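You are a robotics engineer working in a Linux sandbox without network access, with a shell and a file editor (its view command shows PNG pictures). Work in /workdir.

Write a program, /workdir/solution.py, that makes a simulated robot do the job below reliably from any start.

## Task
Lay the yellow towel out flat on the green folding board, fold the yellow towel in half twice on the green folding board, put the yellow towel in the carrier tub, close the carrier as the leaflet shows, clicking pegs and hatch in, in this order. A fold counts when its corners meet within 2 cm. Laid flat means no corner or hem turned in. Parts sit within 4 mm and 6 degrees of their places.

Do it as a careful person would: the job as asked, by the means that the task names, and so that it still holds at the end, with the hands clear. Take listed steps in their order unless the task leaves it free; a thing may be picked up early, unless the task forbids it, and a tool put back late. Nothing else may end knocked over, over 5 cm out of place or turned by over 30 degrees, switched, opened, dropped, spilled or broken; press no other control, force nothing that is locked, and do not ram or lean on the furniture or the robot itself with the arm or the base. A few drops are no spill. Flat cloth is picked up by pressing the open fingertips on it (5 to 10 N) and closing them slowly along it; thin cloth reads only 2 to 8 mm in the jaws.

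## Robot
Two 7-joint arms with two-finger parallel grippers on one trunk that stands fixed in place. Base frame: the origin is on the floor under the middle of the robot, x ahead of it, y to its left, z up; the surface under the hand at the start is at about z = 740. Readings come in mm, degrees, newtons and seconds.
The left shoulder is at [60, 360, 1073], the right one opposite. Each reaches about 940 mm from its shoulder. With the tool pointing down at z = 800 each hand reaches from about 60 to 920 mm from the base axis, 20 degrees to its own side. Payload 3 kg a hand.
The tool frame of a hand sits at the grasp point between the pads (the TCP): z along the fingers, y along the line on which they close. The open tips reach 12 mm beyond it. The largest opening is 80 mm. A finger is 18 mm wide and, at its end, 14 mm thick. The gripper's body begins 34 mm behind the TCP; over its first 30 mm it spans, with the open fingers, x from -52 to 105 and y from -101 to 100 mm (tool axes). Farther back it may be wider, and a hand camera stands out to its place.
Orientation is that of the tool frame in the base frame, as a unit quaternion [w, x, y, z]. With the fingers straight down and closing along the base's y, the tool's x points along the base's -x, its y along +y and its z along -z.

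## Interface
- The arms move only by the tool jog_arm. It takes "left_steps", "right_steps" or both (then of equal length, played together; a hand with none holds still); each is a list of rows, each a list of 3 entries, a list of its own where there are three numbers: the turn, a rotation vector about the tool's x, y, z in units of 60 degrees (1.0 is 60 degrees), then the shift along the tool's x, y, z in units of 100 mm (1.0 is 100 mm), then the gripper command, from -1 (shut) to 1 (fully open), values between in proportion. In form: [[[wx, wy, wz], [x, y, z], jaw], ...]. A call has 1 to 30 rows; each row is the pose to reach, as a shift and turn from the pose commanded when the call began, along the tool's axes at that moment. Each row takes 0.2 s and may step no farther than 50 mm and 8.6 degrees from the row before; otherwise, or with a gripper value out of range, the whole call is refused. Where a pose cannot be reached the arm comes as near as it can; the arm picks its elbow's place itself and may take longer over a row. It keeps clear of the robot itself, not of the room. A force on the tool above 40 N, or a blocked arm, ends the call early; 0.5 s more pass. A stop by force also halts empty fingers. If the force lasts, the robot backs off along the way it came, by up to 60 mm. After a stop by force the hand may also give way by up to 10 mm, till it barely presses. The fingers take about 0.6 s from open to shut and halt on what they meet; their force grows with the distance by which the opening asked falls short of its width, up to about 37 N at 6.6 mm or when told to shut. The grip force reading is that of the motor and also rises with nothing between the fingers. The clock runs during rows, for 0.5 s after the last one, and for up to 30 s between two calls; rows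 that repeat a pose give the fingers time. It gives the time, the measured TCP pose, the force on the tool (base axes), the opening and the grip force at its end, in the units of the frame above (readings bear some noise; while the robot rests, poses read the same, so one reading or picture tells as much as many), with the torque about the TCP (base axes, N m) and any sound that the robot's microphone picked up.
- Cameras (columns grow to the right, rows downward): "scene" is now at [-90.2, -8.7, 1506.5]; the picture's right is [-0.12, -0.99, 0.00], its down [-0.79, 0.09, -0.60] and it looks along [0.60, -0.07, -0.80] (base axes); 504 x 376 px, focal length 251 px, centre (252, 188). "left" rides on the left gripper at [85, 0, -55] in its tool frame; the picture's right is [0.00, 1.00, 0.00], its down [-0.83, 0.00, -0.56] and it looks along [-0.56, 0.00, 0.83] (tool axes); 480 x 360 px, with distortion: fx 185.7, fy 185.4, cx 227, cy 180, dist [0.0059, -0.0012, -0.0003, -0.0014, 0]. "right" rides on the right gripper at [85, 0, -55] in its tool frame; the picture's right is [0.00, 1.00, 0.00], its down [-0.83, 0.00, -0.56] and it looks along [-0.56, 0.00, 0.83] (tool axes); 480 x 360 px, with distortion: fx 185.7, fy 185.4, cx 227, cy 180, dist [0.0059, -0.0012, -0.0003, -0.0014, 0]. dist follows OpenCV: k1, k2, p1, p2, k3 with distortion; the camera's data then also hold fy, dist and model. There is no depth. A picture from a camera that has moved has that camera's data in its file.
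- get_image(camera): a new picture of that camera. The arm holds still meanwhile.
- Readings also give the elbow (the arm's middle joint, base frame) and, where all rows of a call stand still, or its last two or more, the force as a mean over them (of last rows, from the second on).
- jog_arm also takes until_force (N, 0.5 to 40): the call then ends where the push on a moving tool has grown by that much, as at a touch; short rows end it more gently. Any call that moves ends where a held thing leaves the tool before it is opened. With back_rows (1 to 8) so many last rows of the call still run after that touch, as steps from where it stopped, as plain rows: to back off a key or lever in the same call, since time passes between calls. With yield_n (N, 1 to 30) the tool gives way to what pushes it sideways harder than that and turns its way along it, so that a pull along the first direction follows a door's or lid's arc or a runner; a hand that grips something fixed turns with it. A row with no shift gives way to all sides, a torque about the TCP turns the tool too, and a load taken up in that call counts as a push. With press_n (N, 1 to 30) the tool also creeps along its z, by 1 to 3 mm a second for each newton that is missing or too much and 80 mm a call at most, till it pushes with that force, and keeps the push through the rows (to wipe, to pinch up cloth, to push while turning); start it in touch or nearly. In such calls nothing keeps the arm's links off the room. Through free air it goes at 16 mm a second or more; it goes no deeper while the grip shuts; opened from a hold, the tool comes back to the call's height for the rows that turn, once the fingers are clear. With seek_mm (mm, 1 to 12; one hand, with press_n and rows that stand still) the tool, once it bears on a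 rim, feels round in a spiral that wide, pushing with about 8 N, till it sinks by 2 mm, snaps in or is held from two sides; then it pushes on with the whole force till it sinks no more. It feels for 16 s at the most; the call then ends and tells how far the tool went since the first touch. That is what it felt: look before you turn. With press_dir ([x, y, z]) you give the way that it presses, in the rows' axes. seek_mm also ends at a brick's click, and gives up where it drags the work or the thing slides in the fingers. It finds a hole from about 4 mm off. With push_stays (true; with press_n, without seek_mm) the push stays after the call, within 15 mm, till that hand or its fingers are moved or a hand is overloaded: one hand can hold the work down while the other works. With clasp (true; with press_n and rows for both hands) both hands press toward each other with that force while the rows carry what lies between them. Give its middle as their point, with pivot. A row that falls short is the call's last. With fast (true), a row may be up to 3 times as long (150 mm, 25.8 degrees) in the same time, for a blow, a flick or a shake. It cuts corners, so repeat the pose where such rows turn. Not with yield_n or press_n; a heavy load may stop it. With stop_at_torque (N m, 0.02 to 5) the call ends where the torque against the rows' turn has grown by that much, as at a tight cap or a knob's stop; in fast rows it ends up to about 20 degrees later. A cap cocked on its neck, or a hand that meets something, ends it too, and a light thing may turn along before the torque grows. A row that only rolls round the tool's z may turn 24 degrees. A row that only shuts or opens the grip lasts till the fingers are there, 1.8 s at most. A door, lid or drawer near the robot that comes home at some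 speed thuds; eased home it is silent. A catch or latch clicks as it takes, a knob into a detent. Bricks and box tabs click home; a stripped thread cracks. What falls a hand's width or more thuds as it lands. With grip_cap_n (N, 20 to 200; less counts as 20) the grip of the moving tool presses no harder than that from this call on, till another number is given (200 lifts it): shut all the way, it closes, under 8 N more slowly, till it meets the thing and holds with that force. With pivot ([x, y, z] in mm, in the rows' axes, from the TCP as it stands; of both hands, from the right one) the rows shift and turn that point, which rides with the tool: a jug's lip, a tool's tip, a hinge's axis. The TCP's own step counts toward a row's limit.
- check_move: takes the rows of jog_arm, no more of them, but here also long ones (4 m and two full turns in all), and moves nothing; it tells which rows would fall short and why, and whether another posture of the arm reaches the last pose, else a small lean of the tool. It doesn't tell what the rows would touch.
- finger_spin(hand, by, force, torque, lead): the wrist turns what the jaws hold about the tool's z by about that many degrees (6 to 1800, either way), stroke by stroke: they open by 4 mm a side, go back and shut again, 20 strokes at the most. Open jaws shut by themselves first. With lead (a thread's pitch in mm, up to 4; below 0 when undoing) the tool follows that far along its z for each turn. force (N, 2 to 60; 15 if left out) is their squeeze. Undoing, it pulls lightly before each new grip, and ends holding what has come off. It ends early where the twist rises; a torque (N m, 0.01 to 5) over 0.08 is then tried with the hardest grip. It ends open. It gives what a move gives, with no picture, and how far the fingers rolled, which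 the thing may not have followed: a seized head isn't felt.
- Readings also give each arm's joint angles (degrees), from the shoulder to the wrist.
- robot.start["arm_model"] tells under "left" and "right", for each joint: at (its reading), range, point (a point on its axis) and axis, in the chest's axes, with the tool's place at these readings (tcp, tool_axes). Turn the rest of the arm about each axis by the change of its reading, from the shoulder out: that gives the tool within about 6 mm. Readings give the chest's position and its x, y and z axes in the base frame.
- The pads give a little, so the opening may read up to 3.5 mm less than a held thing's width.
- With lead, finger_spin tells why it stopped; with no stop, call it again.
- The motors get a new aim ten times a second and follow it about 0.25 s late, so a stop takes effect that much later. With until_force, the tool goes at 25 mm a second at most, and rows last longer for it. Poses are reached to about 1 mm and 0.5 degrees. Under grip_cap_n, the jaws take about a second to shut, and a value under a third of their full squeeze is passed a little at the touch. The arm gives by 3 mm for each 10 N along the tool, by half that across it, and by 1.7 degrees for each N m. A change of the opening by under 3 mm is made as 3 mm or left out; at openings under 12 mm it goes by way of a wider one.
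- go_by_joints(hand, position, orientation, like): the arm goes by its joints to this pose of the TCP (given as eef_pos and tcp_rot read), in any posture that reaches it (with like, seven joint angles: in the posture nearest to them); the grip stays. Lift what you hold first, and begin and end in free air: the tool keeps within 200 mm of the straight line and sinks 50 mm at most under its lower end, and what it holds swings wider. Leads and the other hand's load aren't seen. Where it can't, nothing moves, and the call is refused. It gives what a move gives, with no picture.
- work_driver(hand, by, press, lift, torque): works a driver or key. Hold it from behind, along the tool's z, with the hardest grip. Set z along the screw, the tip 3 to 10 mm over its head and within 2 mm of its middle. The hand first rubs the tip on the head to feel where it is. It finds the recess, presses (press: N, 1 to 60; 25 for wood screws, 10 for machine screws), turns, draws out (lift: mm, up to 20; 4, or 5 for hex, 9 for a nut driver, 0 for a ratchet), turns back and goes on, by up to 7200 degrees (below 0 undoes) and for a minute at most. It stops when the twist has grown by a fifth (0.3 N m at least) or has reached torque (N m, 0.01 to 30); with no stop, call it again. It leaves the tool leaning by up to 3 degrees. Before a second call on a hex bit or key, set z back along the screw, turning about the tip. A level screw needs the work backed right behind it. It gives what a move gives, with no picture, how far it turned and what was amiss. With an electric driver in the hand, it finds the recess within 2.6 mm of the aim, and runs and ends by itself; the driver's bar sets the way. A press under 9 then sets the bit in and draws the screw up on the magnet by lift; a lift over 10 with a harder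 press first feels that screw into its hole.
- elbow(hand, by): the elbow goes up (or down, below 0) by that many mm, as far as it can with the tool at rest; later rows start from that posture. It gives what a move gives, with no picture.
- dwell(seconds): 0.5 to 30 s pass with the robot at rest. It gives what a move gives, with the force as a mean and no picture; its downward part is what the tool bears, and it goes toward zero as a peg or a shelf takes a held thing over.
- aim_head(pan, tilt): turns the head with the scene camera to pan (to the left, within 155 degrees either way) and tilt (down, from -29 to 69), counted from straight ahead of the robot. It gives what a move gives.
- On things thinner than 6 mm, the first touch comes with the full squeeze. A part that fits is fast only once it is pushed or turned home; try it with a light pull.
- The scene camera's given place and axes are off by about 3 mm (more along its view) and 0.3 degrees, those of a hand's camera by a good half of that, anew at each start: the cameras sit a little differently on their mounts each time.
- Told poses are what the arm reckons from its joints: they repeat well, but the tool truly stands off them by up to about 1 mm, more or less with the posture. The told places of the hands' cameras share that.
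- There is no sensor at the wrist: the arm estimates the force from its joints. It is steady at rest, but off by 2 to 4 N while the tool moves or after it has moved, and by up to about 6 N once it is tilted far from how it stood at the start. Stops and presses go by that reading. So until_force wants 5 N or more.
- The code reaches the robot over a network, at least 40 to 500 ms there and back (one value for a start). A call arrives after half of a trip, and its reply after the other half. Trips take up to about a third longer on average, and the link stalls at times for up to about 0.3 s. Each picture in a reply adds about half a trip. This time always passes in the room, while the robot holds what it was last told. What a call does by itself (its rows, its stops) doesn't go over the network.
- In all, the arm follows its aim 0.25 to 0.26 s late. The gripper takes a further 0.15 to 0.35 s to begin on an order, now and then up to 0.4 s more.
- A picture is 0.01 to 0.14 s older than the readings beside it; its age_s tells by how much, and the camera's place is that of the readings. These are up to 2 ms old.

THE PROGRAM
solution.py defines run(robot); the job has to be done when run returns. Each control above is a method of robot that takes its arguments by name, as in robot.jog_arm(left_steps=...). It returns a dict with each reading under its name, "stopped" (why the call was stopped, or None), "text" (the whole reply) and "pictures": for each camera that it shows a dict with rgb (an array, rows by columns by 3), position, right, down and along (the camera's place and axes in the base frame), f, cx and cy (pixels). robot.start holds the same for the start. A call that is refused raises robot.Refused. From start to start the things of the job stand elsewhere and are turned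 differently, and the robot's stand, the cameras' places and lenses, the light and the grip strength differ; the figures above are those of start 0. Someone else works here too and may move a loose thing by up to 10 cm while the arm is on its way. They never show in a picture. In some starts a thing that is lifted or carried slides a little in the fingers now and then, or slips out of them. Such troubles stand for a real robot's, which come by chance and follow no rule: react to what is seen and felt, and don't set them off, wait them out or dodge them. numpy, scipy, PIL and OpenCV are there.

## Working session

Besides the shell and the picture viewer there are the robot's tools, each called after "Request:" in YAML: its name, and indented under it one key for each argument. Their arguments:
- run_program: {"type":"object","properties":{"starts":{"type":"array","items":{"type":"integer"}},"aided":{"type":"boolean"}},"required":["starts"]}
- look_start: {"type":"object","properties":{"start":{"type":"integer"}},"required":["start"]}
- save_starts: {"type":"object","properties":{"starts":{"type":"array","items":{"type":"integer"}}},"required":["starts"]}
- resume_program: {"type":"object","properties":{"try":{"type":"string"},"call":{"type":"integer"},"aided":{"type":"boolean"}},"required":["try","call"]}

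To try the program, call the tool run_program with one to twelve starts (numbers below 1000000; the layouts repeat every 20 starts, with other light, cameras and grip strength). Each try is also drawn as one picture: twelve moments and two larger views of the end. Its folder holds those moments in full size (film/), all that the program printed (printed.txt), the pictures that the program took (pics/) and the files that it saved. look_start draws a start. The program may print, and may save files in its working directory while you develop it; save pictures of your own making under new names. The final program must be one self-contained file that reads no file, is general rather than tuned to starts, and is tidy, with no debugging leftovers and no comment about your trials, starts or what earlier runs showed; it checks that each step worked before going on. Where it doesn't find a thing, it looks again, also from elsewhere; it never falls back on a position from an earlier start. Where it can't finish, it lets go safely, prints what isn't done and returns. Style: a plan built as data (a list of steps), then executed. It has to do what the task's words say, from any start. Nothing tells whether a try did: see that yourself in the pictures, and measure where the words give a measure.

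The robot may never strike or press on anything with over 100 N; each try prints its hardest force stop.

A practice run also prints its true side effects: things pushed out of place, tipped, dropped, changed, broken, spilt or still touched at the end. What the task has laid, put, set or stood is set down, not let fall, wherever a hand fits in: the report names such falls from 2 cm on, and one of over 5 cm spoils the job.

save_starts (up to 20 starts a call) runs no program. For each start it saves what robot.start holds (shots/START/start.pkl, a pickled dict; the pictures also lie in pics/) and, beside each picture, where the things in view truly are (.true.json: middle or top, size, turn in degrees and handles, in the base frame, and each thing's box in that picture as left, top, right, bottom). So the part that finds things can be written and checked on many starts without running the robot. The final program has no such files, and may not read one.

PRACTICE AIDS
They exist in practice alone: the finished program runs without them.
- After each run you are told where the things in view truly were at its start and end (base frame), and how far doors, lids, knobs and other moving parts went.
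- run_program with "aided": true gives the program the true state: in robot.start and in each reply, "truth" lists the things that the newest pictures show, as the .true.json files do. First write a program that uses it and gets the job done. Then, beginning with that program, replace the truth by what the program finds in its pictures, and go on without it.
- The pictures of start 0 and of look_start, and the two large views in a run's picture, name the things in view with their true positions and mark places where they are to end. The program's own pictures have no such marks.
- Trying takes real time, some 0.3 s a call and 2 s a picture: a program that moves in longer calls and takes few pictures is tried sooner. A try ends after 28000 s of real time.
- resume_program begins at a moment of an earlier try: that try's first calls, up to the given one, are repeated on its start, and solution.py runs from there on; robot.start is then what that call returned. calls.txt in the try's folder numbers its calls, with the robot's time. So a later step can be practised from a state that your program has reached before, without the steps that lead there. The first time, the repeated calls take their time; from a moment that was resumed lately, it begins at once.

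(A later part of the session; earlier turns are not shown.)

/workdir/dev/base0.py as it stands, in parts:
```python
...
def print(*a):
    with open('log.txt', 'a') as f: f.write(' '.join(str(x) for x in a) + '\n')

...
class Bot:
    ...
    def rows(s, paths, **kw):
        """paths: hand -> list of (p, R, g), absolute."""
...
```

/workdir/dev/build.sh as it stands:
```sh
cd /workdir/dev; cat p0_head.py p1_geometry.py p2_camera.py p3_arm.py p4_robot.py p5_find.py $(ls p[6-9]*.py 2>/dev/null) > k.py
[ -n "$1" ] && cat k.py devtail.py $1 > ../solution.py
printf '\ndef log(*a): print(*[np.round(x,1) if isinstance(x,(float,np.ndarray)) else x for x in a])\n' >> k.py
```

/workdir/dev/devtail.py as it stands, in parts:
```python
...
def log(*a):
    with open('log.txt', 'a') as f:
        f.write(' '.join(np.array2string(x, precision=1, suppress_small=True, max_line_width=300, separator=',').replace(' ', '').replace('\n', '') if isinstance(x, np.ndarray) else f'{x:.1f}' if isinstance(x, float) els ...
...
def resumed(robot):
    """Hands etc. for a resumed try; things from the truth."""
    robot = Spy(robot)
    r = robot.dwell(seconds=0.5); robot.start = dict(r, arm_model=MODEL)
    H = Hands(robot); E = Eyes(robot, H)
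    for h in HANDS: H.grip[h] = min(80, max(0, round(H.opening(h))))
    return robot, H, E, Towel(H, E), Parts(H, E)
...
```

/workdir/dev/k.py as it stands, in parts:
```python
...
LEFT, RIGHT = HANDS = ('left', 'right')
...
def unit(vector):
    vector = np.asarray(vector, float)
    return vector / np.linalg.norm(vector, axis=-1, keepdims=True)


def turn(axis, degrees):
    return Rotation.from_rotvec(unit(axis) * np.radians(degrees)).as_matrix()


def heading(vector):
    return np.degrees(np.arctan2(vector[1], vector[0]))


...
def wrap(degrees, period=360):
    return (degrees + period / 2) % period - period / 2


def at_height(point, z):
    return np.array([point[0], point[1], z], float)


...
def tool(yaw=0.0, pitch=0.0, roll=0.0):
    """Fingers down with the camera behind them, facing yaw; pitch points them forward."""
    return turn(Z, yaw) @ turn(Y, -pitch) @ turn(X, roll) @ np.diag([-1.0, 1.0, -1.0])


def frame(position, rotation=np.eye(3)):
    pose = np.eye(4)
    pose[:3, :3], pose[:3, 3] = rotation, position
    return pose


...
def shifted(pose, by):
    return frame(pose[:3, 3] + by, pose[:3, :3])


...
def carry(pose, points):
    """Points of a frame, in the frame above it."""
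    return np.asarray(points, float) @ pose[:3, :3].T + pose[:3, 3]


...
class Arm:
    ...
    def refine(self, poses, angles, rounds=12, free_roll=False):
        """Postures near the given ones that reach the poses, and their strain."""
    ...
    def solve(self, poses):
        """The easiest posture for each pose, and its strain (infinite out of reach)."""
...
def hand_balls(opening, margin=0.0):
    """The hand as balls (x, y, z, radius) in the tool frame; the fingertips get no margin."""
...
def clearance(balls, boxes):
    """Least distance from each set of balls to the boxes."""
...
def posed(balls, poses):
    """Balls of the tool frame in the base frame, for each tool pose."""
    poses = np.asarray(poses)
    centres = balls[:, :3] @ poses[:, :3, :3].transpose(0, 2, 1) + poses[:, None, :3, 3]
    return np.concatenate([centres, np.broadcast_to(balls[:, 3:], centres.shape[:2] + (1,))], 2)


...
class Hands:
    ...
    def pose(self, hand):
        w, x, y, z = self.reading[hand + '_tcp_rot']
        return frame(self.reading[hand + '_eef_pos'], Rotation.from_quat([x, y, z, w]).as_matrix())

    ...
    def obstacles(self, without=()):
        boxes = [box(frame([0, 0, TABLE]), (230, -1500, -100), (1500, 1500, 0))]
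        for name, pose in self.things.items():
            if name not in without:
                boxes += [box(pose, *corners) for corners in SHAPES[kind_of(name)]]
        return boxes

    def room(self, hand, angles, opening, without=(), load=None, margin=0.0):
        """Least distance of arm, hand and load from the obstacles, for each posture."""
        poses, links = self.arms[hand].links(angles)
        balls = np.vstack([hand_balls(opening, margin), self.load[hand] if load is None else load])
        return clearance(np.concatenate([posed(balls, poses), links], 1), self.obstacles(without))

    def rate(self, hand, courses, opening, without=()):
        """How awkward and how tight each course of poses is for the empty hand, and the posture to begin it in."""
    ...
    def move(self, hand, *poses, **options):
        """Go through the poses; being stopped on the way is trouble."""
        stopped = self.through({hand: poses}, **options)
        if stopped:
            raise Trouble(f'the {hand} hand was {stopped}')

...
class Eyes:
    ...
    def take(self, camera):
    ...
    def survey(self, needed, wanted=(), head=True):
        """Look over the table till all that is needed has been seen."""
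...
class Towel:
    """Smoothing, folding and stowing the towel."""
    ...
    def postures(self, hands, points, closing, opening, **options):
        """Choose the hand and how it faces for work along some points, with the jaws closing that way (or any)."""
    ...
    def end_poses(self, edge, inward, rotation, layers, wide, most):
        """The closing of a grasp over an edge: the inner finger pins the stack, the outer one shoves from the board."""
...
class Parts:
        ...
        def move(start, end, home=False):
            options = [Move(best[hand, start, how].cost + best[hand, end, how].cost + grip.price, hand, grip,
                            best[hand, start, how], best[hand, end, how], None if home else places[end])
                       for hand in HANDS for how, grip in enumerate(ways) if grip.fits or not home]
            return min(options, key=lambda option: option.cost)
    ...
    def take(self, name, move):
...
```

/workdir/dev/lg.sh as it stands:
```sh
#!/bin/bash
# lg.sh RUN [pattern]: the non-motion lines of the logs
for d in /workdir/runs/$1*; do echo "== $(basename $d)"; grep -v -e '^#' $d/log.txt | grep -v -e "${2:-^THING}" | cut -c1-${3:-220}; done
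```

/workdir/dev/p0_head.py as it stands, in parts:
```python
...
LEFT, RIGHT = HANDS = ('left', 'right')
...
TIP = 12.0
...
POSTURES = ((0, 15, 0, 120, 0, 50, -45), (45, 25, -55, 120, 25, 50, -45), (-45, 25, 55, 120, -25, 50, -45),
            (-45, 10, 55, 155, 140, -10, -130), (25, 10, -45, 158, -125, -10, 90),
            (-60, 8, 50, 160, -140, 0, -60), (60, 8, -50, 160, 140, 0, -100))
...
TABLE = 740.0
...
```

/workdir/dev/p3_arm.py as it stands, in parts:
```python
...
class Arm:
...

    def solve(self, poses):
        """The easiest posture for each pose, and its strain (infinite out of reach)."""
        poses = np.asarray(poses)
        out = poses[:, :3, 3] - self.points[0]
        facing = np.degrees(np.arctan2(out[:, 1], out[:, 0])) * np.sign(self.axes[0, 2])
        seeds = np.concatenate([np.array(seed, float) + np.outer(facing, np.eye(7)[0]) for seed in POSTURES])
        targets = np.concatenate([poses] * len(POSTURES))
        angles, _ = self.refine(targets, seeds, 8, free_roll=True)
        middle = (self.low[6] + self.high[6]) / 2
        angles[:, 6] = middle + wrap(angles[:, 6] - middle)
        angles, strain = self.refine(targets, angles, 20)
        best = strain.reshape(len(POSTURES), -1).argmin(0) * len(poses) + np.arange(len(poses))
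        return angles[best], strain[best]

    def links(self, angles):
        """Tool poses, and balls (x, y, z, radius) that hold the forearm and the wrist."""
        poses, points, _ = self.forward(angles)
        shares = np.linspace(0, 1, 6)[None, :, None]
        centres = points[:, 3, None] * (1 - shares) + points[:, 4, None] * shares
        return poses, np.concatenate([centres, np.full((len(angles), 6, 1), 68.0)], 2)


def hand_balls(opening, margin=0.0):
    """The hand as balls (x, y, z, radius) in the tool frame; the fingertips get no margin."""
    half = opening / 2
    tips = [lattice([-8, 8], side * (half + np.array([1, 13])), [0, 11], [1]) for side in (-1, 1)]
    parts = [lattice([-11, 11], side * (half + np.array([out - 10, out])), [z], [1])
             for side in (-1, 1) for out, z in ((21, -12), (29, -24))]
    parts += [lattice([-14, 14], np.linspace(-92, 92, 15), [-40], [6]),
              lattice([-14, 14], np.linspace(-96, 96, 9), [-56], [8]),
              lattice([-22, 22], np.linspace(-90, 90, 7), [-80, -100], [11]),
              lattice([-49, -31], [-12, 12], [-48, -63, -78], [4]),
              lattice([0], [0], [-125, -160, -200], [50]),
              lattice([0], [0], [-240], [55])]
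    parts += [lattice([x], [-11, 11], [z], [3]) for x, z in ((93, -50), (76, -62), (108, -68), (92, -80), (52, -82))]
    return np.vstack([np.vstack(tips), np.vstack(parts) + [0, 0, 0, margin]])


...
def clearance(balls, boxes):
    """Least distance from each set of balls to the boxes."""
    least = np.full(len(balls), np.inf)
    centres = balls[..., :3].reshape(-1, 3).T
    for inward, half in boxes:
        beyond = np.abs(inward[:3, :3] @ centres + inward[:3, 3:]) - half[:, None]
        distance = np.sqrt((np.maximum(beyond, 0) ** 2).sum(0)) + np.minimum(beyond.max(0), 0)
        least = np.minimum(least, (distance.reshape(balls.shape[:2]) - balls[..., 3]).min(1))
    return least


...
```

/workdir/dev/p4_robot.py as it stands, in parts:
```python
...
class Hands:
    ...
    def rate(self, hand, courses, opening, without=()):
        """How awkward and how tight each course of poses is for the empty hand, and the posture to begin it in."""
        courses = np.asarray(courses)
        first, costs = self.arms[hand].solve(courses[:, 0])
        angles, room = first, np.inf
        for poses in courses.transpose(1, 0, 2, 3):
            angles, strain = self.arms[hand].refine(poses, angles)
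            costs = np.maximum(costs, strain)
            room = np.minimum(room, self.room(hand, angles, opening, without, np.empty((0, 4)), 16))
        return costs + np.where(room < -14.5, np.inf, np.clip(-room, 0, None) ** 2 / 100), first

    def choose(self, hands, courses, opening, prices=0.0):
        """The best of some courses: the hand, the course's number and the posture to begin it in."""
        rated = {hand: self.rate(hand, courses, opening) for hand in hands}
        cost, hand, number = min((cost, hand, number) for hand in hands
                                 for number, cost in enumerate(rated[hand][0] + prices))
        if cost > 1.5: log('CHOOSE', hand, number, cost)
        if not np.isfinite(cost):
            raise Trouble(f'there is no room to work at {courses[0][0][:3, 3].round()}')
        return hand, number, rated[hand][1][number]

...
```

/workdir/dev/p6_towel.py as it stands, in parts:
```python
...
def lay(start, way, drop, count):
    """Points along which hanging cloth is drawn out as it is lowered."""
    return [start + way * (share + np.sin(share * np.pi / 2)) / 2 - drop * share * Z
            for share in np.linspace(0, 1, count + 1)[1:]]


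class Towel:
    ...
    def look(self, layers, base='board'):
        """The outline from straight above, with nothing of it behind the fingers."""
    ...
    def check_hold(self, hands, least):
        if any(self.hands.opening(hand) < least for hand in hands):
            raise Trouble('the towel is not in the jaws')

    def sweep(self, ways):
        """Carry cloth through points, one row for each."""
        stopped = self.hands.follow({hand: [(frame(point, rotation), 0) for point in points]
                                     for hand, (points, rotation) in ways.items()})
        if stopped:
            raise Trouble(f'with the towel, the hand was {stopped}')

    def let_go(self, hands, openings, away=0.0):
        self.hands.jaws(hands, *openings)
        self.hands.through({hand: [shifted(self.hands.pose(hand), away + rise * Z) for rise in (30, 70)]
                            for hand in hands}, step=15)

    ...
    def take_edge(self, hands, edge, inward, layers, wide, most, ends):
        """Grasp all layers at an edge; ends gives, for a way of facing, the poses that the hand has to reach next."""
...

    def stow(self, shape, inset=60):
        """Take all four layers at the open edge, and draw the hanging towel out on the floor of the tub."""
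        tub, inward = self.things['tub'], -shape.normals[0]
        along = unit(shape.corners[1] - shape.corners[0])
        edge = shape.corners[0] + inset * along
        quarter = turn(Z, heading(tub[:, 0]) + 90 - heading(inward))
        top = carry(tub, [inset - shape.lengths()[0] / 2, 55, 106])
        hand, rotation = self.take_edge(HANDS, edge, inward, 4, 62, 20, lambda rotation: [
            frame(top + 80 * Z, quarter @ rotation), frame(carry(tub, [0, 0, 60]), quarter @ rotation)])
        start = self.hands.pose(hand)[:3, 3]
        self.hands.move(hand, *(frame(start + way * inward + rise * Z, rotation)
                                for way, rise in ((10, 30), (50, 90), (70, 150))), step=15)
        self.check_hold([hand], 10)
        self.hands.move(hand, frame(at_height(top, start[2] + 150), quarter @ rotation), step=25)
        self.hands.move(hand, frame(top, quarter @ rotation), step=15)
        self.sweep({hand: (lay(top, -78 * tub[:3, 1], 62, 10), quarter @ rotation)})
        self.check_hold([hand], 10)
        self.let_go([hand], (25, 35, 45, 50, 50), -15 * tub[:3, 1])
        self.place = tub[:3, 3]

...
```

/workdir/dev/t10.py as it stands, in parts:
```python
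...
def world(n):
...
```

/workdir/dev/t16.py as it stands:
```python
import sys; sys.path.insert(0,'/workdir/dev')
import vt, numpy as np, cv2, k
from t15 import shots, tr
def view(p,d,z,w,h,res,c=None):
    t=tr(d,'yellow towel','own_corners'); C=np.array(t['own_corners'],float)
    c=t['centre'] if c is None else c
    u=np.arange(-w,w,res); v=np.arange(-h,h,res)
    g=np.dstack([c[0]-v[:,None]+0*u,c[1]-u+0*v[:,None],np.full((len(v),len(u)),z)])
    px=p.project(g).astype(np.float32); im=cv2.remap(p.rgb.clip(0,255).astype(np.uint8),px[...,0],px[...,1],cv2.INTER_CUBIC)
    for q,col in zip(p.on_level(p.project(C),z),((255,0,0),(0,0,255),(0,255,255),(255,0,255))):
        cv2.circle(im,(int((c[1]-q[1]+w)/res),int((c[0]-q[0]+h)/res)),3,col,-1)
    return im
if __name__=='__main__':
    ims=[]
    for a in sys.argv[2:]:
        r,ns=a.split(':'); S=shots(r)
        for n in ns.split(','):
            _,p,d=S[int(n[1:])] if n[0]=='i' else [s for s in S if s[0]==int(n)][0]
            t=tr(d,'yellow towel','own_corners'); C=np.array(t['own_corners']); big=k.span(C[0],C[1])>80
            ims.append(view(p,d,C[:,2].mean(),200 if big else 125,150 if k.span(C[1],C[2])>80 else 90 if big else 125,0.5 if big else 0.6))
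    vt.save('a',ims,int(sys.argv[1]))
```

```bash
cd /workdir/dev; cat > t25.py <<'E'
from t10 import *
for n in range(20):
    H,E,P=world(n); B=H.things['board']; I=np.linalg.inv(B)
    f=lambda k:((I@H.things[k])[:2,3].round().astype(int).tolist(), round(heading((I@H.things[k])[:,0])))
    print(n,'board',B[:2,3].round().astype(int),round(heading(B[:,0])),'tub',H.things['tub'][:2,3].round().astype(int),f('tub'),'cover',f('cover'),'leaf',f('leaflet')[0],'pb',f('peg-block')[0],'bb',f('bottle-block')[0],'h',f('hatch')[0])
E
python3 t25.py; tail -5 ../runs/017_start0/calls.txt; ./lg.sh 017 '^SHAPE\|^LAYERS\|^   TRUE1\|^FLAP\|^PULL\|^CORNER\|^PLAN\|held thing left' 130
```

```text
0 board [422 -27] 0 tub [448 328] ([26, 355], 0) cover ([43, -394], -91) leaf [301, 62] pb [213, 240] bb [228, -226] h [235, -258]
1 board [533 -50] 0 tub [548 278] ([15, 328], 0) cover ([-45, -391], 89) leaf [294, -63] pb [202, 213] bb [208, -196] h [212, -229]
106 217.3 s jog_arm
107 221.7 s go_by_joints
108 221.9 s get_image
109 223.8 s go_by_joints
110 224.1 s get_image
== 017_start0
== FOLD1
SHIFT 15
   TRUE2 B [[347,159],[351,-198]] T-B [[20,1],[18,9]]
   TRUE2 B [[346,159],[350,-198]] T-B [[4,4],[-7,13]]
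== FOLD2
   TRUE4 BL [346,160,759] TL [2,8,7] TR [-5,11,13] BR [-6,5,19] GAP 12.1
== STOW 110
CHOOSE left 0 inf
8, in take_edge
    hand, number, angles = self.hands.choose(hands, courses, 40, np.repeat(np.abs(leans), 2) / 5)
                           ~~~~~~~~~~~~~~~~~^^^^^^^^^^^^^^^^^^^^^^^^^^^^^^^^^^^^^^^^^^^^^^^^^^^^^
  File "solution.py", line 551, in choose
    raise Trouble(f'there is no room to work at {courses[0][0][:3, 3].round()}')
<run_path>.Trouble: there is no room to work at [404.  12. 827.]

== 017_start1
== FOLD1
SHIFT 20
   TRUE2 B [[469,141],[460,-216]] T-B [[18,6],[18,10]]
   TRUE2 B [[468,141],[459,-216]] T-B [[6,11],[-9,16]]
   TRUE2 B [[468,141],[459,-216]] T-B [[4,12],[-6,16]]
== FOLD2
   TRUE4 BL [469,142,759] TL [3,9,6] TR [-2,10,12] BR [-3,7,18] GAP 10.2
== STOW 115
CHOOSE left 0 inf
8, in take_edge
    hand, number, angles = self.hands.choose(hands, courses, 40, np.repeat(np.abs(leans), 2) / 5)
                           ~~~~~~~~~~~~~~~~~^^^^^^^^^^^^^^^^^^^^^^^^^^^^^^^^^^^^^^^^^^^^^^^^^^^^^
  File "solution.py", line 551, in choose
    raise Trouble(f'there is no room to work at {courses[0][0][:3, 3].round()}')
<run_path>.Trouble: there is no room to work at [522.  -7. 827.]

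== 017_start2
== FOLD1
SHIFT 40
   TRUE2 B [[522,307],[522,-52]] T-B [[19,4],[-2,13]]
   TRUE2 B [[521,307],[522,-52]] T-B [[4,5],[-7,13]]
== FOLD2
CHOOSE left 0 inf
8, in take_edge
    hand, number, angles = self.hands.choose(hands, courses, 40, np.repeat(np.abs(leans), 2) / 5)
                           ~~~~~~~~~~~~~~~~~^^^^^^^^^^^^^^^^^^^^^^^^^^^^^^^^^^^^^^^^^^^^^^^^^^^^^
  File "solution.py", line 551, in choose
    raise Trouble(f'there is no room to work at {courses[0][0][:3, 3].round()}')
<run_path>.Trouble: there is no room to work at [578. -28. 822.]

== 017_start3
== FOLD1
SHIFT 5
   TRUE2 B [[402,75],[406,-282]] T-B [[18,2],[14,10]]
   TRUE2 B [[401,75],[405,-282]] T-B [[4,5],[-10,11]]
   TRUE2 B [[402,75],[405,-282]] T-B [[3,6],[-5,12]]
== FOLD2
   TRUE4 BL [402,76,759] TL [2,8,8] TR [1,13,14] BR [-1,6,20] GAP 13.0
== STOW 127
CHOOSE left 0 inf
8, in take_edge
    hand, number, angles = self.hands.choose(hands, courses, 40, np.repeat(np.abs(leans), 2) / 5)
                           ~~~~~~~~~~~~~~~~~^^^^^^^^^^^^^^^^^^^^^^^^^^^^^^^^^^^^^^^^^^^^^^^^^^^^^
  File "solution.py", line 551, in choose
    raise Trouble(f'there is no room to work at {courses[0][0][:3, 3].round()}')
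<run_path>.Trouble: there is no room to work at [458. -73. 827.]
Traceback (most recent call last):
  File "/workdir/dev/t25.py", line 5, in <module>
    print(n,'board',B[:2,3].round().astype(int),round(heading(B[:,0])),'tub',H.things['tub'][:2,3].round().astype(int),f('tub'),'cover',f('cover'),'leaf',f('leaflet')[0],'pb',f('peg-block')[0],'bb',f('bottle-block')[0],'h',f('hatch')[0])
                                                                                                                                                          ~^^^^^^^^^^^
  File "/workdir/dev/t25.py", line 4, in <lambda>
    f=lambda k:((I@H.things[k])[:2,3].round().astype(int).tolist(), round(heading((I@H.things[k])[:,0])))
                   ~~~~~~~~^^^
KeyError: 'leaflet'
```

```bash
cd /workdir/dev; sed -i "s/,'leaf',f('leaflet')\[0\].*/)/" t25.py; python3 t25.py
```

```text
0 board [422 -27] 0 tub [448 328] ([26, 355], 0) cover ([43, -394], -91)
1 board [533 -50] 0 tub [548 278] ([15, 328], 0) cover ([-45, -391], 89)
2 board [588  98] 0 tub [598 428] ([10, 330], 0) cover ([10, -335], 0)
3 board [470 -97] -1 tub [498 228] ([22, 325], 1) cover ([11, -411], -76)
4 board [525 -53] 2 tub [548 278] ([35, 330], -2) cover ([-34, -396], -170)
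5 board [588  98] 0 tub [598 428] ([10, 330], 0) cover ([26, -393], 94)
6 board [ 538 -102] 0 tub [548 228] ([10, 330], 0) cover ([15, -435], -86)
7 board [526  98] -1 tub [548 428] ([16, 330], 1) cover ([98, -442], 8)
8 board [438  98] 0 tub [448 428] ([10, 330], 0) cover ([-1, -341], -1)
9 board [434 -47] -1 tub [448 278] ([8, 325], 1) cover ([18, -416], 3)
10 board [481 -53] 1 tub [498 278] ([23, 331], -1) cover ([14, -396], -85)
11 board [488  -2] 0 tub [498 328] ([10, 330], 0) cover ([10, -335], 0)
12 board [569  47] 0 tub [598 378] ([29, 331], 0) cover ([25, -358], 2)
13 board [433   7] -1 tub [448 328] ([9, 321], 1) cover ([9, -393], -94)
14 board [538  98] 0 tub [548 428] ([10, 330], 0) cover ([-1, -365], -4)
15 board [ 438 -102] 0 tub [448 228] ([10, 330], 0) cover ([-8, -364], 0)
16 board [ 482 -107] -1 tub [498 228] ([10, 335], 1) cover ([17, -346], 0)
17 board [419   1] 1 tub [448 328] ([35, 326], -1) cover ([5, -335], -2)
18 board [478  46] 1 tub [498 378] ([26, 332], -1) cover ([14, -333], -1)
19 board [529 -61] 0 tub [548 278] ([19, 339], 0) cover ([7, -333], -2)
```

```bash
cd /workdir/dev; python3 - <<'E'
s=open('p6_towel.py').read()
i=s.index('    def stow(self')
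open('old_stow.txt','w').write(s[i:])
s=s[:i]+'''    def stow(self, shape, slant=45, inset=0, wide=56, most=20):
        """Take all four layers at their corners, and draw the hanging towel out on the floor of the tub."""
        tub, along = self.things['tub'], unit(shape.corners[1] - shape.corners[0])
        inward = turn(Z, -slant) @ np.cross(Z, along)
        edge = shape.corners[0] + inset * along + 4 * inward * (slant > 20)
        held = edge + (wide - 9) * inward - shape.centre
        quarter = turn(Z, heading(tub[:, 0]) + SPIN - heading(np.cross(Z, along)))
        way = -unit(quarter @ held)
        end = at_height(tub[:3, 3] + quarter @ (held - 7 * inward), TABLE + 36)
        hang = ((shape.corners - shape.centre - held) @ quarter.T @ way).max()
        top = at_height(end + (hang - 10) * way, TABLE + TIP + 12 + hang)
        hand, rotation = self.take_edge(HANDS, edge, inward, 4, wide, most, lambda rotation: [
            frame(top + 50 * Z, quarter @ rotation), frame(end + 30 * Z, quarter @ rotation)])
        start, rise = self.hands.pose(hand)[:3, 3], hang + 60
        log('STOW', held, hang, top, end, hand)
        self.hands.move(hand, *(frame(start + share * hang * quarter.T @ way + up * rise * Z, rotation)
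                                for share, up in ((0.05, 0.15), (0.3, 0.45), (0.55, 0.75), (0.7, 1))), step=15)
        self.check_hold([hand], 10)
        self.eyes.take('scene')
        self.hands.move(hand, frame(at_height(top, start[2] + rise), quarter @ rotation), step=20, hold=3)
        self.hands.move(hand, frame(top, quarter @ rotation), step=12)
        self.eyes.take('scene')
        touched = top - 0.25 * hang * way - 0.2 * hang * Z
        self.sweep({hand: ([*np.linspace(top, touched, 6)[1:],
                            *lay(touched, at_height(end - touched, 0), (touched - end)[2], 14)], quarter @ rotation)})
        self.check_hold([hand], 10)
        self.let_go([hand], (25, 35, 45, 50, 50))
        self.place = tub[:3, 3]
'''
open('p6_towel.py','w').write(s)
E
cat > d5.py <<'E'
SPIN=-90
def run(robot):
    robot, H, E, T, P = resumed(robot)
    try:
        E.survey(['board', 'tub', 'cover'])
        E.look('tub')
        T.place = carry(H.things['board'], [-14, 110, 0])
        s = T.look(4)
        log('== STOW', robot.n); T.stow(s)
        s = T.look(4, 'tub')
    except Exception:
        log(traceback.format_exc()[-400:])
E
sh build.sh d5.py
```

```text
(no output)
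```

Request:
resume_program:
  try: "017_start0"
  call: 110
  aided: true

```text
start 0: the program ran to its end; ended at 253 s after 8 calls; force stops 0; side effects: none; picture: runs/025_start0/film.png
truly, at the start (base frame, mm): yellow towel middle [444.0, 5.0, 764.0], its own corners [[580.0, -128.0, 759.0], [565.0, 176.0, 759.0], [404.0, 37.0, 764.0], [322.0, -129.0, 759.0]], 77% lying open; green folding board top [422.0, -27.0, 756.0], turned 90.0 degrees; carrier tub top [448.0, 328.0, 744.0], turned -90.0 degrees; carrier cover middle [465.0, -421.0, 795.0], turned 179.0 degrees; drinking bottle middle [643.0, 28.0, 757.0], turned 43.0 degrees; cover peg middle [653.0, 325.0, 750.0], turned 34.0 degrees; cover peg middle [649.0, 112.0, 750.0], turned 96.0 degrees; feeding hatch middle [657.0, -285.0, 776.0], turned 102.0 degrees; peg block middle [635.0, 213.0, 751.0], turned -90.0 degrees; carrier tub middle [448.0, 328.0, 771.0], turned -90.0 degrees; bottle block middle [650.0, -253.0, 757.0], turned -78.0 degrees; leaflet middle [813.0, 35.0, 873.0], turned -90.0 degrees; green folding board middle [422.0, -27.0, 748.0], turned -90.0 degrees
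truly, at the end (base frame, mm): yellow towel middle [403.0, 82.0, 768.0], its own corners [[341.0, 166.0, 778.0], [341.0, 160.0, 759.0], [349.0, 168.0, 767.0], [342.0, 172.0, 773.0]], 27% lying open; green folding board top [422.0, -27.0, 756.0], turned 90.0 degrees; carrier tub top [448.0, 328.0, 744.0], turned -90.0 degrees; carrier cover middle [465.0, -421.0, 795.0], turned 179.0 degrees; drinking bottle middle [643.0, 28.0, 757.0], turned 43.0 degrees; cover peg middle [653.0, 325.0, 750.0], turned 34.0 degrees; cover peg middle [649.0, 112.0, 750.0], turned 96.0 degrees; feeding hatch middle [657.0, -285.0, 776.0], turned 102.0 degrees; green folding board middle [422.0, -27.0, 748.0], turned -90.0 degrees; peg block middle [635.0, 213.0, 751.0], turned -90.0 degrees; carrier tub middle [448.0, 328.0, 771.0], turned -90.0 degrees; leaflet middle [813.0, 35.0, 873.0], turned -90.0 degrees; bottle block middle [650.0, -253.0, 757.0], turned -78.0 degrees
```

```bash
cd /workdir/dev; cat ../runs/025_start0/log.txt | cut -c1-200; python3 t16.py 1 025_start0:i-1
```

```text
#2 t244 go_ l [160.1,960.2,1080.1] F [1,1,1] op 80.0 g 0 J [-74,10,-7,104,1,66,-2]  
#3 t246 go_ r [157.9,-960.8,1080.1] F [2,0,-3] op 80.0 g 0 J [-74,10,-7,104,2,66,-2]  
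#4 picture scene
#5 t250 go_ l [490.6,322.7,938.3] F [1,2,1] op 80.0 g 0 J [7,11,-4,123,3,80,2]  
#6 picture left
#7 t252 go_ l [467.2,82.2,892.4] F [2,2,2] op 80.0 g 0 J [38,14,-6,126,13,56,23]  
#8 picture left
SHAPE [[337,171],[338,-13],[467,-4],[467,173]] len [184,130,176,130] blunt [1.1,1.1,1.2,1.1] hid 0.0 area 23.5
   TRUE4 BL [341,160,759] TL [8,8,8] TR [1,12,14] BR [0,6,19] GAP 12.0
== STOW 8
CHOOSE left 0 inf
4, in take_edge
    hand, number, angles = self.hands.choose(hands, courses, 40, np.repeat(np.abs(leans), 2) / 5)
                           ~~~~~~~~~~~~~~~~~^^^^^^^^^^^^^^^^^^^^^^^^^^^^^^^^^^^^^^^^^^^^^^^^^^^^^
  File "solution.py", line 556, in choose
    raise Trouble(f'there is no room to work at {courses[0][0][:3, 3].round()}')
<run_path>.Trouble: there is no room to work at [352. 156. 827.]
```

View /workdir/v/a.png

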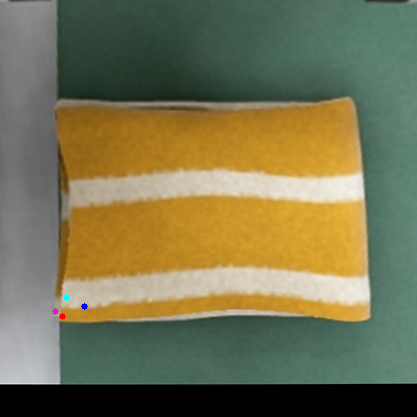

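```bash
cd /workdir/dev; sed -i 's/frame(end + 30 \* Z, quarter @ rotation)/frame(end + 50 * Z, quarter @ rotation)/' p6_towel.py; sh build.sh d5.py; cat > t26.py <<'E'
from t10 import *
import k
H,E,P=world(0); T=Towel(H,E)
c=np.array([337,171,770.]); 
for slant in (45,30,20,0):
  for wide in (56,):
    inward=turn(Z,-slant)@X
    for side in (-90,90):
        r=tool(heading(inward)+side); rows=T.end_poses(c+4*inward,inward,r,4,wide,20)
        poses=[shifted(rows[0][0],50*Z),shifted(rows[0][0],4*Z),shifted(rows[-1][0],4*Z)]
        a,s=H.arms[LEFT].solve(poses)
        print(slant,side,s.round(1),H.room(LEFT,a,40,margin=16).round(),clearance(posed(hand_balls(40),poses),H.obstacles(['board'])[1:]).round())
E
python3 t26.py
```

```text
45 -90 [0.5 0.5 0.6] [28. -6. -6.] [44. 10. 10.]
45 90 [0.5 0.5 0.5] [28. -6. -6.] [44. 10. 10.]
30 -90 [0.6 0.4 0.5] [31.  6.  4.] [47. 22. 20.]
30 90 [0.5 0.4 0.5] [31.  6.  4.] [47. 24. 23.]
20 -90 [0.6 0.4 0.5] [33.  6.  4.] [48. 22. 20.]
20 90 [0.5 0.4 0.5] [33.  6.  4.] [48. 22. 22.]
0 -90 [0.8 0.5 0.5] [39.  6.  4.] [50. 22. 20.]
0 90 [0.6 0.5 0.5] [39.  5.  3.] [50. 21. 19.]
```

Request:
resume_program:
  try: "017_start0"
  call: 110
  aided: true

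```text
start 0: the program ran to its end; ended at 254 s after 8 calls; force stops 0; side effects: none; picture: runs/026_start0/film.png
truly, at the start (base frame, mm): yellow towel middle [444.0, 5.0, 764.0], its own corners [[580.0, -128.0, 759.0], [565.0, 176.0, 759.0], [404.0, 37.0, 764.0], [322.0, -129.0, 759.0]], 77% lying open; green folding board top [422.0, -27.0, 756.0], turned 90.0 degrees; carrier tub top [448.0, 328.0, 744.0], turned -90.0 degrees; carrier cover middle [465.0, -421.0, 795.0], turned 179.0 degrees; drinking bottle middle [643.0, 28.0, 757.0], turned 43.0 degrees; cover peg middle [653.0, 325.0, 750.0], turned 34.0 degrees; cover peg middle [649.0, 112.0, 750.0], turned 96.0 degrees; feeding hatch middle [657.0, -285.0, 776.0], turned 102.0 degrees; peg block middle [635.0, 213.0, 751.0], turned -90.0 degrees; carrier tub middle [448.0, 328.0, 771.0], turned -90.0 degrees; bottle block middle [650.0, -253.0, 757.0], turned -78.0 degrees; leaflet middle [813.0, 35.0, 873.0], turned -90.0 degrees; green folding board middle [422.0, -27.0, 748.0], turned -90.0 degrees
truly, at the end (base frame, mm): yellow towel middle [403.0, 82.0, 768.0], its own corners [[341.0, 166.0, 778.0], [341.0, 160.0, 759.0], [349.0, 168.0, 767.0], [342.0, 172.0, 773.0]], 27% lying open; green folding board top [422.0, -27.0, 756.0], turned 90.0 degrees; carrier tub top [448.0, 328.0, 744.0], turned -90.0 degrees; carrier cover middle [465.0, -421.0, 795.0], turned 179.0 degrees; drinking bottle middle [643.0, 28.0, 757.0], turned 43.0 degrees; cover peg middle [653.0, 325.0, 750.0], turned 34.0 degrees; cover peg middle [649.0, 112.0, 750.0], turned 96.0 degrees; feeding hatch middle [657.0, -285.0, 776.0], turned 102.0 degrees; green folding board middle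 [422.0, -27.0, 748.0], turned -90.0 degrees; peg block middle [635.0, 213.0, 751.0], turned -90.0 degrees; carrier tub middle [448.0, 328.0, 771.0], turned -90.0 degrees; leaflet middle [813.0, 35.0, 873.0], turned -90.0 degrees; bottle block middle [650.0, -253.0, 757.0], turned -78.0 degrees
```

```bash
cd /workdir/dev; tail -n +9 ../runs/026_start0/log.txt | cut -c1-200; python3 t16.py 1 026_start0:i-1
```

```text
   TRUE4 BL [341,160,759] TL [8,8,8] TR [1,12,14] BR [0,6,19] GAP 12.0
== STOW 8
CHOOSE left 0 inf
4, in take_edge
    hand, number, angles = self.hands.choose(hands, courses, 40, np.repeat(np.abs(leans), 2) / 5)
                           ~~~~~~~~~~~~~~~~~^^^^^^^^^^^^^^^^^^^^^^^^^^^^^^^^^^^^^^^^^^^^^^^^^^^^^
  File "solution.py", line 556, in choose
    raise Trouble(f'there is no room to work at {courses[0][0][:3, 3].round()}')
<run_path>.Trouble: there is no room to work at [350. 154. 827.]
```

```bash
cd /workdir/dev; cat > t26.py <<'E'
from t10 import *
import k
for n in range(20):
  H,E,P=world(n); T=Towel(H,E); B=H.things['board']; tub=H.things['tub']
  c=carry(B,[-80,180,30]); centre=c+[64,-89,0]; C=np.array([c,c+[0,-178,0],c+[129,-178,0],c+[129,0,0]])
  out=[]
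  for spin in (-90,90):
    slant=45;wide=56
    inward=turn(Z,-slant)@X; edge=c+4*inward; held=edge+47*inward-centre
    q=turn(Z,spin); way=-unit(q@held); end=at_height(tub[:3,3]+q@(held-7*inward),TABLE+36); hang=((C-centre-held)@q.T@way).max()
    top=at_height(end+(hang-10)*way,TABLE+24+hang)
    for side in (-90,90):
        r=tool(heading(inward)+side); rows=T.end_poses(edge,inward,r,4,wide,20)
        poses=[shifted(rows[0][0],50*Z),shifted(rows[0][0],4*Z),shifted(rows[-1][0],4*Z),frame(top+50*Z,q@r),frame(end+50*Z,q@r)]
        a,s=H.arms[LEFT].solve(poses)
        out.append(f'{spin} {side} '+' '.join('%.1f'%v for v in s)+' J7 '+' '.join('%d'%v for v in a[[0,3],6])+' c %.1f'%H.rate(LEFT,[poses],40)[0][0])
  print(n,top.round(),' | '.join(out))
E
python3 t26.py
```

```text
0 [531. 369. 933.] -90 -90 0.6 0.4 0.5 1.9 0.3 J7 35 99 c inf | -90 90 0.6 0.4 0.5 1.9 0.1 J7 -144 -59 c inf | 90 -90 0.6 0.4 0.5 0.0 2.1 J7 35 -46 c inf | 90 90 0.6 0.4 0.5 0.6 1.6 J7 -144 97 c inf
1 [631. 319. 933.] -90 -90 0.1 0.0 0.1 0.7 0.2 J7 -137 -175 c inf | -90 90 0.1 0.0 0.1 0.1 0.0 J7 49 -27 c inf | 90 -90 0.1 0.0 0.1 0.0 0.1 J7 -137 -40 c inf | 90 90 0.1 0.0 0.1 0.4 0.1 J7 49 -188 c inf
2 [681. 469. 933.] -90 -90 0.1 0.0 0.1 0.6 0.2 J7 -161 97 c inf | -90 90 0.1 0.0 0.1 0.0 0.0 J7 24 -48 c inf | 90 -90 0.1 0.0 0.1 0.0 0.0 J7 -161 -54 c inf | 90 90 0.1 0.0 0.1 0.3 0.3 J7 24 97 c inf
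3 [581. 269. 933.] -90 -90 0.2 0.1 0.3 0.4 0.1 J7 -141 -176 c inf | -90 90 0.2 0.1 0.3 0.4 0.0 J7 49 -18 c inf | 90 -90 0.2 0.1 0.3 0.0 0.4 J7 -141 -35 c inf | 90 90 0.2 0.1 0.3 0.4 0.4 J7 49 -186 c inf
4 [631. 319. 933.] -90 -90 0.1 0.1 0.1 0.7 0.2 J7 -136 -175 c inf | -90 90 0.1 0.1 0.1 0.1 0.0 J7 40 -27 c 1.4 | 90 -90 0.1 0.1 0.1 0.0 0.1 J7 -136 -40 c 1.3 | 90 90 0.1 0.1 0.1 0.4 0.1 J7 40 -188 c inf
5 [681. 469. 933.] -90 -90 0.1 0.0 0.1 0.6 0.2 J7 -161 97 c inf | -90 90 0.1 0.0 0.1 0.0 0.0 J7 24 -48 c inf | 90 -90 0.1 0.0 0.1 0.0 0.0 J7 -161 -54 c inf | 90 90 0.1 0.0 0.1 0.3 0.3 J7 24 97 c inf
6 [631. 269. 933.] -90 -90 0.0 0.0 0.0 0.6 0.1 J7 -98 -171 c inf | -90 90 0.0 0.0 0.0 0.0 0.0 J7 86 -21 c inf | 90 -90 0.0 0.0 0.0 0.0 0.0 J7 -98 -36 c inf | 90 90 0.0 0.0 0.0 0.3 0.1 J7 86 -187 c inf
7 [631. 469. 933.] -90 -90 0.5 0.2 0.3 0.7 0.2 J7 -169 -187 c inf | -90 90 0.5 0.2 0.3 0.2 0.0 J7 1 -48 c inf | 90 -90 0.5 0.2 0.3 0.0 0.2 J7 -169 -55 c inf | 90 90 0.5 0.2 0.3 0.3 0.3 J7 1 96 c inf
8 [531. 469. 933.] -90 -90 0.6 0.6 0.7 2.2 0.2 J7 11 -185 c inf | -90 90 0.6 0.6 0.7 inf 0.0 J7 -168 -49 c inf | 90 -90 0.6 0.6 0.7 0.0 1.9 J7 11 -58 c inf | 90 90 0.6 0.6 0.7 0.5 1.7 J7 -168 92 c inf
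9 [531. 319. 933.] -90 -90 0.7 0.3 0.5 1.7 0.2 J7 39 -189 c inf | -90 90 0.7 0.3 0.4 1.5 0.0 J7 -143 -50 c inf | 90 -90 0.7 0.3 0.5 0.0 1.8 J7 39 -40 c inf | 90 90 0.7 0.3 0.4 0.5 1.4 J7 -143 -187 c inf
10 [581. 319. 933.] -90 -90 0.4 0.2 0.4 0.9 0.2 J7 -152 -194 c inf | -90 90 0.4 0.2 0.3 0.6 0.0 J7 24 -3 c 2.7 | 90 -90 0.4 0.2 0.4 0.0 0.6 J7 -152 -40 c 3.4 | 90 90 0.4 0.2 0.3 0.5 0.6 J7 24 -188 c inf
11 [581. 369. 933.] -90 -90 0.5 0.2 0.4 1.0 0.3 J7 -163 98 c inf | -90 90 0.5 0.2 0.3 0.8 0.0 J7 16 -57 c inf | 90 -90 0.5 0.2 0.4 0.0 0.9 J7 -163 -46 c inf | 90 90 0.5 0.2 0.3 0.5 0.7 J7 16 98 c inf
12 [681. 419. 933.] -90 -90 0.1 0.1 0.1 0.6 0.2 J7 -155 -187 c inf | -90 90 0.1 0.1 0.1 0.0 0.0 J7 31 -42 c 1.6 | 90 -90 0.1 0.1 0.1 0.0 0.0 J7 -155 -50 c 2.3 | 90 90 0.1 0.1 0.1 0.4 0.2 J7 31 99 c inf
13 [531. 369. 933.] -90 -90 0.6 0.5 0.6 1.9 0.3 J7 28 99 c inf | -90 90 0.6 0.4 0.5 1.9 0.1 J7 -151 -59 c inf | 90 -90 0.6 0.5 0.6 0.0 2.1 J7 28 -46 c inf | 90 90 0.6 0.4 0.5 0.6 1.6 J7 -151 97 c inf
14 [631. 469. 933.] -90 -90 0.4 0.2 0.3 0.7 0.2 J7 -168 -187 c inf | -90 90 0.4 0.2 0.3 0.2 0.0 J7 11 -48 c inf | 90 -90 0.4 0.2 0.3 0.0 0.2 J7 -168 -55 c inf | 90 90 0.4 0.2 0.3 0.3 0.3 J7 11 96 c inf
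15 [531. 269. 933.] -90 -90 0.4 0.2 0.4 1.0 0.1 J7 -140 -164 c inf | -90 90 0.4 0.2 0.4 1.0 0.0 J7 33 -41 c inf | 90 -90 0.4 0.2 0.4 0.0 1.3 J7 -140 -34 c inf | 90 90 0.4 0.2 0.4 0.5 1.0 J7 33 -184 c inf
16 [581. 269. 933.] -90 -90 0.1 0.1 0.1 0.4 0.1 J7 -126 -176 c inf | -90 90 0.1 0.0 0.1 0.4 0.0 J7 50 -18 c inf | 90 -90 0.1 0.1 0.1 0.0 0.4 J7 -126 -35 c inf | 90 90 0.1 0.0 0.1 0.4 0.4 J7 50 -186 c inf
17 [531. 369. 933.] -90 -90 0.5 0.5 0.6 1.9 0.3 J7 30 99 c inf | -90 90 0.5 0.5 0.6 1.9 0.1 J7 -148 -59 c inf | 90 -90 0.5 0.5 0.6 0.0 2.1 J7 30 -46 c inf | 90 90 0.5 0.5 0.6 0.6 1.6 J7 -148 97 c inf
18 [581. 419. 933.] -90 -90 0.7 0.4 0.5 1.2 0.3 J7 21 95 c inf | -90 90 0.7 0.3 0.4 1.0 0.0 J7 -157 -66 c inf | 90 -90 0.7 0.4 0.5 0.0 1.0 J7 21 -51 c inf | 90 90 0.7 0.3 0.4 0.4 0.8 J7 -157 97 c inf
19 [631. 319. 933.] -90 -90 0.1 0.0 0.0 0.7 0.2 J7 -135 -175 c inf | -90 90 0.1 0.0 0.1 0.1 0.0 J7 51 -27 c 1.9 | 90 -90 0.1 0.0 0.0 0.0 0.1 J7 -135 -40 c 2.0 | 90 90 0.1 0.0 0.1 0.4 0.1 J7 51 -188 c inf
```

```bash
cd /workdir/dev; sed -i 's/SPIN=-90/SPIN=90/' d5.py; sh build.sh d5.py
```

```text
(no output)
```

Request:
resume_program:
  try: "017_start0"
  call: 110
  aided: true

```text
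start 0: the program ran to its end; ended at 254 s after 8 calls; force stops 0; side effects: none; picture: runs/027_start0/film.png
truly, at the start (base frame, mm): yellow towel middle [444.0, 5.0, 764.0], its own corners [[580.0, -128.0, 759.0], [565.0, 176.0, 759.0], [404.0, 37.0, 764.0], [322.0, -129.0, 759.0]], 77% lying open; green folding board top [422.0, -27.0, 756.0], turned 90.0 degrees; carrier tub top [448.0, 328.0, 744.0], turned -90.0 degrees; carrier cover middle [465.0, -421.0, 795.0], turned 179.0 degrees; drinking bottle middle [643.0, 28.0, 757.0], turned 43.0 degrees; cover peg middle [653.0, 325.0, 750.0], turned 34.0 degrees; cover peg middle [649.0, 112.0, 750.0], turned 96.0 degrees; feeding hatch middle [657.0, -285.0, 776.0], turned 102.0 degrees; peg block middle [635.0, 213.0, 751.0], turned -90.0 degrees; carrier tub middle [448.0, 328.0, 771.0], turned -90.0 degrees; bottle block middle [650.0, -253.0, 757.0], turned -78.0 degrees; leaflet middle [813.0, 35.0, 873.0], turned -90.0 degrees; green folding board middle [422.0, -27.0, 748.0], turned -90.0 degrees
truly, at the end (base frame, mm): yellow towel middle [403.0, 82.0, 768.0], its own corners [[341.0, 166.0, 778.0], [341.0, 160.0, 759.0], [349.0, 168.0, 767.0], [342.0, 172.0, 773.0]], 27% lying open; green folding board top [422.0, -27.0, 756.0], turned 90.0 degrees; carrier tub top [448.0, 328.0, 744.0], turned -90.0 degrees; carrier cover middle [465.0, -421.0, 795.0], turned 179.0 degrees; drinking bottle middle [643.0, 28.0, 757.0], turned 43.0 degrees; cover peg middle [653.0, 325.0, 750.0], turned 34.0 degrees; cover peg middle [649.0, 112.0, 750.0], turned 96.0 degrees; feeding hatch middle [657.0, -285.0, 776.0], turned 102.0 degrees; green folding board middle [422.0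, -27.0, 748.0], turned -90.0 degrees; peg block middle [635.0, 213.0, 751.0], turned -90.0 degrees; carrier tub middle [448.0, 328.0, 771.0], turned -90.0 degrees; leaflet middle [813.0, 35.0, 873.0], turned -90.0 degrees; bottle block middle [650.0, -253.0, 757.0], turned -78.0 degrees
```

```bash
cd /workdir/dev; tail -n +9 ../runs/027_start0/log.txt | cut -c1-200; python3 t16.py 1 027_start0:i-1
```

```text
   TRUE4 BL [341,160,759] TL [8,8,8] TR [1,12,14] BR [0,6,19] GAP 12.0
== STOW 8
CHOOSE left 0 inf
4, in take_edge
    hand, number, angles = self.hands.choose(hands, courses, 40, np.repeat(np.abs(leans), 2) / 5)
                           ~~~~~~~~~~~~~~~~~^^^^^^^^^^^^^^^^^^^^^^^^^^^^^^^^^^^^^^^^^^^^^^^^^^^^^
  File "solution.py", line 556, in choose
    raise Trouble(f'there is no room to work at {courses[0][0][:3, 3].round()}')
<run_path>.Trouble: there is no room to work at [350. 155. 827.]
```

```bash
cd /workdir/dev; cat > t26.py <<'E'
from t10 import *
import k
for n in (0,):
  H,E,P=world(n); T=Towel(H,E); B=H.things['board']; tub=H.things['tub']
  c=np.array([337,171,770.]); centre=c+[64,-89,0]; C=np.array([c,c+[0,-178,0],c+[129,-178,0],c+[129,0,0]])
  for spin in (-90,90):
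    slant=45;wide=56
    inward=turn(Z,-slant)@X; edge=c+4*inward; held=edge+47*inward-centre
    q=turn(Z,spin); way=-unit(q@held); end=at_height(tub[:3,3]+q@(held-7*inward),TABLE+36); hang=((C-centre-held)@q.T@way).max()
    top=at_height(end+(hang-10)*way,TABLE+24+hang)
    for side in (-90,90):
        r=tool(heading(inward)+side); rows=T.end_poses(edge,inward,r,4,wide,20)
        poses=[shifted(rows[0][0],50*Z),shifted(rows[0][0],4*Z),shifted(rows[-1][0],4*Z),frame(top+50*Z,q@r),frame(end+50*Z,q@r)]
        a,s=H.arms[LEFT].solve(poses[:1])
        for p in poses:
            a,s=H.arms[LEFT].refine(p[None],a); print(spin,side,p[:3,3].round(),a.round(),s.round(1),H.room(LEFT,a,40,margin=16).round())
E
python3 t26.py
```

```text
-90 -90 [352. 156. 827.] [[  44.   14.  -20.  144. -139.  -14.   30.]] [0.5] [28.]
-90 -90 [352. 156. 781.] [[  16.   21.    5.  145. -131.   -4.   17.]] [0.4] [-6.]
-90 -90 [362. 146. 782.] [[ -12.   24.   33.  146. -143.    5.   24.]] [0.6] [-6.]
-90 -90 [365. 287. 983.] [[ -15.   -4.   27.  134. -163.  -32.  -32.]] [inf] [169.]
-90 -90 [506. 361. 826.] [[  18.   35.  -24.  112. -158.  -32.  -65.]] [inf] [2.]
-90 90 [352. 156. 827.] [[  43.   14.  -20.  144. -140.  -14. -149.]] [0.5] [28.]
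-90 90 [352. 156. 781.] [[  16.   21.    5.  145. -131.   -5. -163.]] [0.4] [-6.]
-90 90 [362. 146. 782.] [[ -12.   24.   33.  146. -143.    5. -156.]] [0.6] [-6.]
-90 90 [365. 287. 983.] [[  -8.   -3.   20.  134. -163.  -32. -208.]] [inf] [168.]
-90 90 [506. 361. 826.] [[  -1.   34.   -0.  108. -163.  -32. -208.]] [inf] [8.]
90 -90 [352. 156. 827.] [[  44.   14.  -20.  144. -139.  -14.   30.]] [0.5] [28.]
90 -90 [352. 156. 781.] [[  16.   21.    5.  145. -131.   -4.   17.]] [0.4] [-6.]
90 -90 [362. 146. 782.] [[ -12.   24.   33.  146. -143.    5.   24.]] [0.6] [-6.]
90 -90 [531. 369. 983.] [[  31.   25.  -42.  101. -162.  -32.  118.]] [inf] [163.]
90 -90 [390. 295. 826.] [[  52.   27.  -51.  139. -137.  -31.  101.]] [2.3] [12.]
90 90 [352. 156. 827.] [[  43.   14.  -20.  144. -140.  -14. -149.]] [0.5] [28.]
90 90 [352. 156. 781.] [[  16.   21.    5.  145. -131.   -5. -163.]] [0.4] [-6.]
90 90 [362. 146. 782.] [[ -12.   24.   33.  146. -143.    5. -156.]] [0.6] [-6.]
90 90 [531. 369. 983.] [[  20.   22.  -27.  100. -163.  -32.  -55.]] [inf] [170.]
90 90 [390. 295. 826.] [[  43.   23.  -40.  137. -148.  -28.  -69.]] [2.] [12.]
```

```bash
cd /workdir/dev; python3 - <<'E'
s=open('p3_arm.py').read()
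old=s[s.index('    def solve(self, poses):'):s.index('    def links(')]
new='''    def postures(self, poses):
        """From each of the usual postures in turn, one that reaches each pose, and its strain."""
        out = poses[:, :3, 3] - self.points[0]
        facing = np.degrees(np.arctan2(out[:, 1], out[:, 0])) * np.sign(self.axes[0, 2])
        seeds = np.concatenate([np.array(seed, float) + np.outer(facing, np.eye(7)[0]) for seed in POSTURES])
        targets = np.concatenate([poses] * len(POSTURES))
        angles, _ = self.refine(targets, seeds, 8, free_roll=True)
        middle = (self.low[6] + self.high[6]) / 2
        angles[:, 6] = middle + wrap(angles[:, 6] - middle)
        return self.refine(targets, angles, 20)

    def solve(self, poses):
        """The easiest posture for each pose, and its strain (infinite out of reach)."""
        return easiest(*self.postures(np.asarray(poses)))

'''
s=s.replace(old,new)
s=s.replace('''def hand_balls(''','''def easiest(angles, costs):
    """Of the postures found for each pose, the one that costs least."""
    costs = costs.reshape(len(POSTURES), -1)
    return angles.reshape(*costs.shape, 7)[costs.argmin(0), np.arange(costs.shape[1])], costs.min(0)


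def hand_balls(''')
open('p3_arm.py','w').write(s)
s=open('p4_robot.py').read()
old=s[s.index('        courses = np.asarray(courses)'):s.index('    def choose(')]
new='''        courses = np.asarray(courses)
        first, costs = self.arms[hand].postures(courses[:, 0])
        usable = np.flatnonzero(np.isfinite(costs))
        angles, room = first[usable], np.inf
        for poses in courses[usable % len(courses)].transpose(1, 0, 2, 3):
            angles, strain = self.arms[hand].refine(poses, angles)
            costs[usable] = np.maximum(costs[usable], strain)
            room = np.minimum(room, self.room(hand, angles, opening, without, np.empty((0, 4)), 16))
        costs[usable] += np.where(room < -14.5, np.inf, np.clip(-room, 0, None) ** 2 / 100)
        return easiest(first, costs)[::-1]

'''
s=s.replace(old,new)
open('p4_robot.py','w').write(s)
s=open('p3_arm.py').read()
s=s.replace("    centres = balls[..., :3].reshape(-1, 3).T\n","    centres = balls[..., :3].reshape(-1, 3).T\n")
open('p3_arm.py','w').write(s)
E
sh build.sh d5.py; cat >> t26.py <<'E'
        print('RATE',H.rate(LEFT,[poses],40), H.rate(RIGHT,[[shifted(poses[0],3000*X)]],40))
E
python3 t26.py | grep RATE
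```

```text
RATE (array([inf]), array([[  1.6,   4.1,  25.3, 165. , -23.5,  -5.3, -84.7]])) (array([inf]), array([[ -16.9,   98. ,   28.7,   33. ,  -40.5,   60.2, -208. ]]))
RATE (array([inf]), array([[ 41.9,   5.4,   6.8, 162.8,  68.9,  -1.5,  24.6]])) (array([inf]), array([[ -31.3,   88.7,  -38.3,   45.3,  -71.2,    2.5, -208. ]]))
RATE (array([inf]), array([[  1.6,   4.1,  25.3, 165. , -23.5,  -5.3, -84.7]])) (array([inf]), array([[ -16.9,   98. ,   28.7,   33. ,  -40.5,   60.2, -208. ]]))
RATE (array([inf]), array([[ 41.9,   5.4,   6.8, 162.8,  68.9,  -1.5,  24.6]])) (array([inf]), array([[ -31.3,   88.7,  -38.3,   45.3,  -71.2,    2.5, -208. ]]))
```

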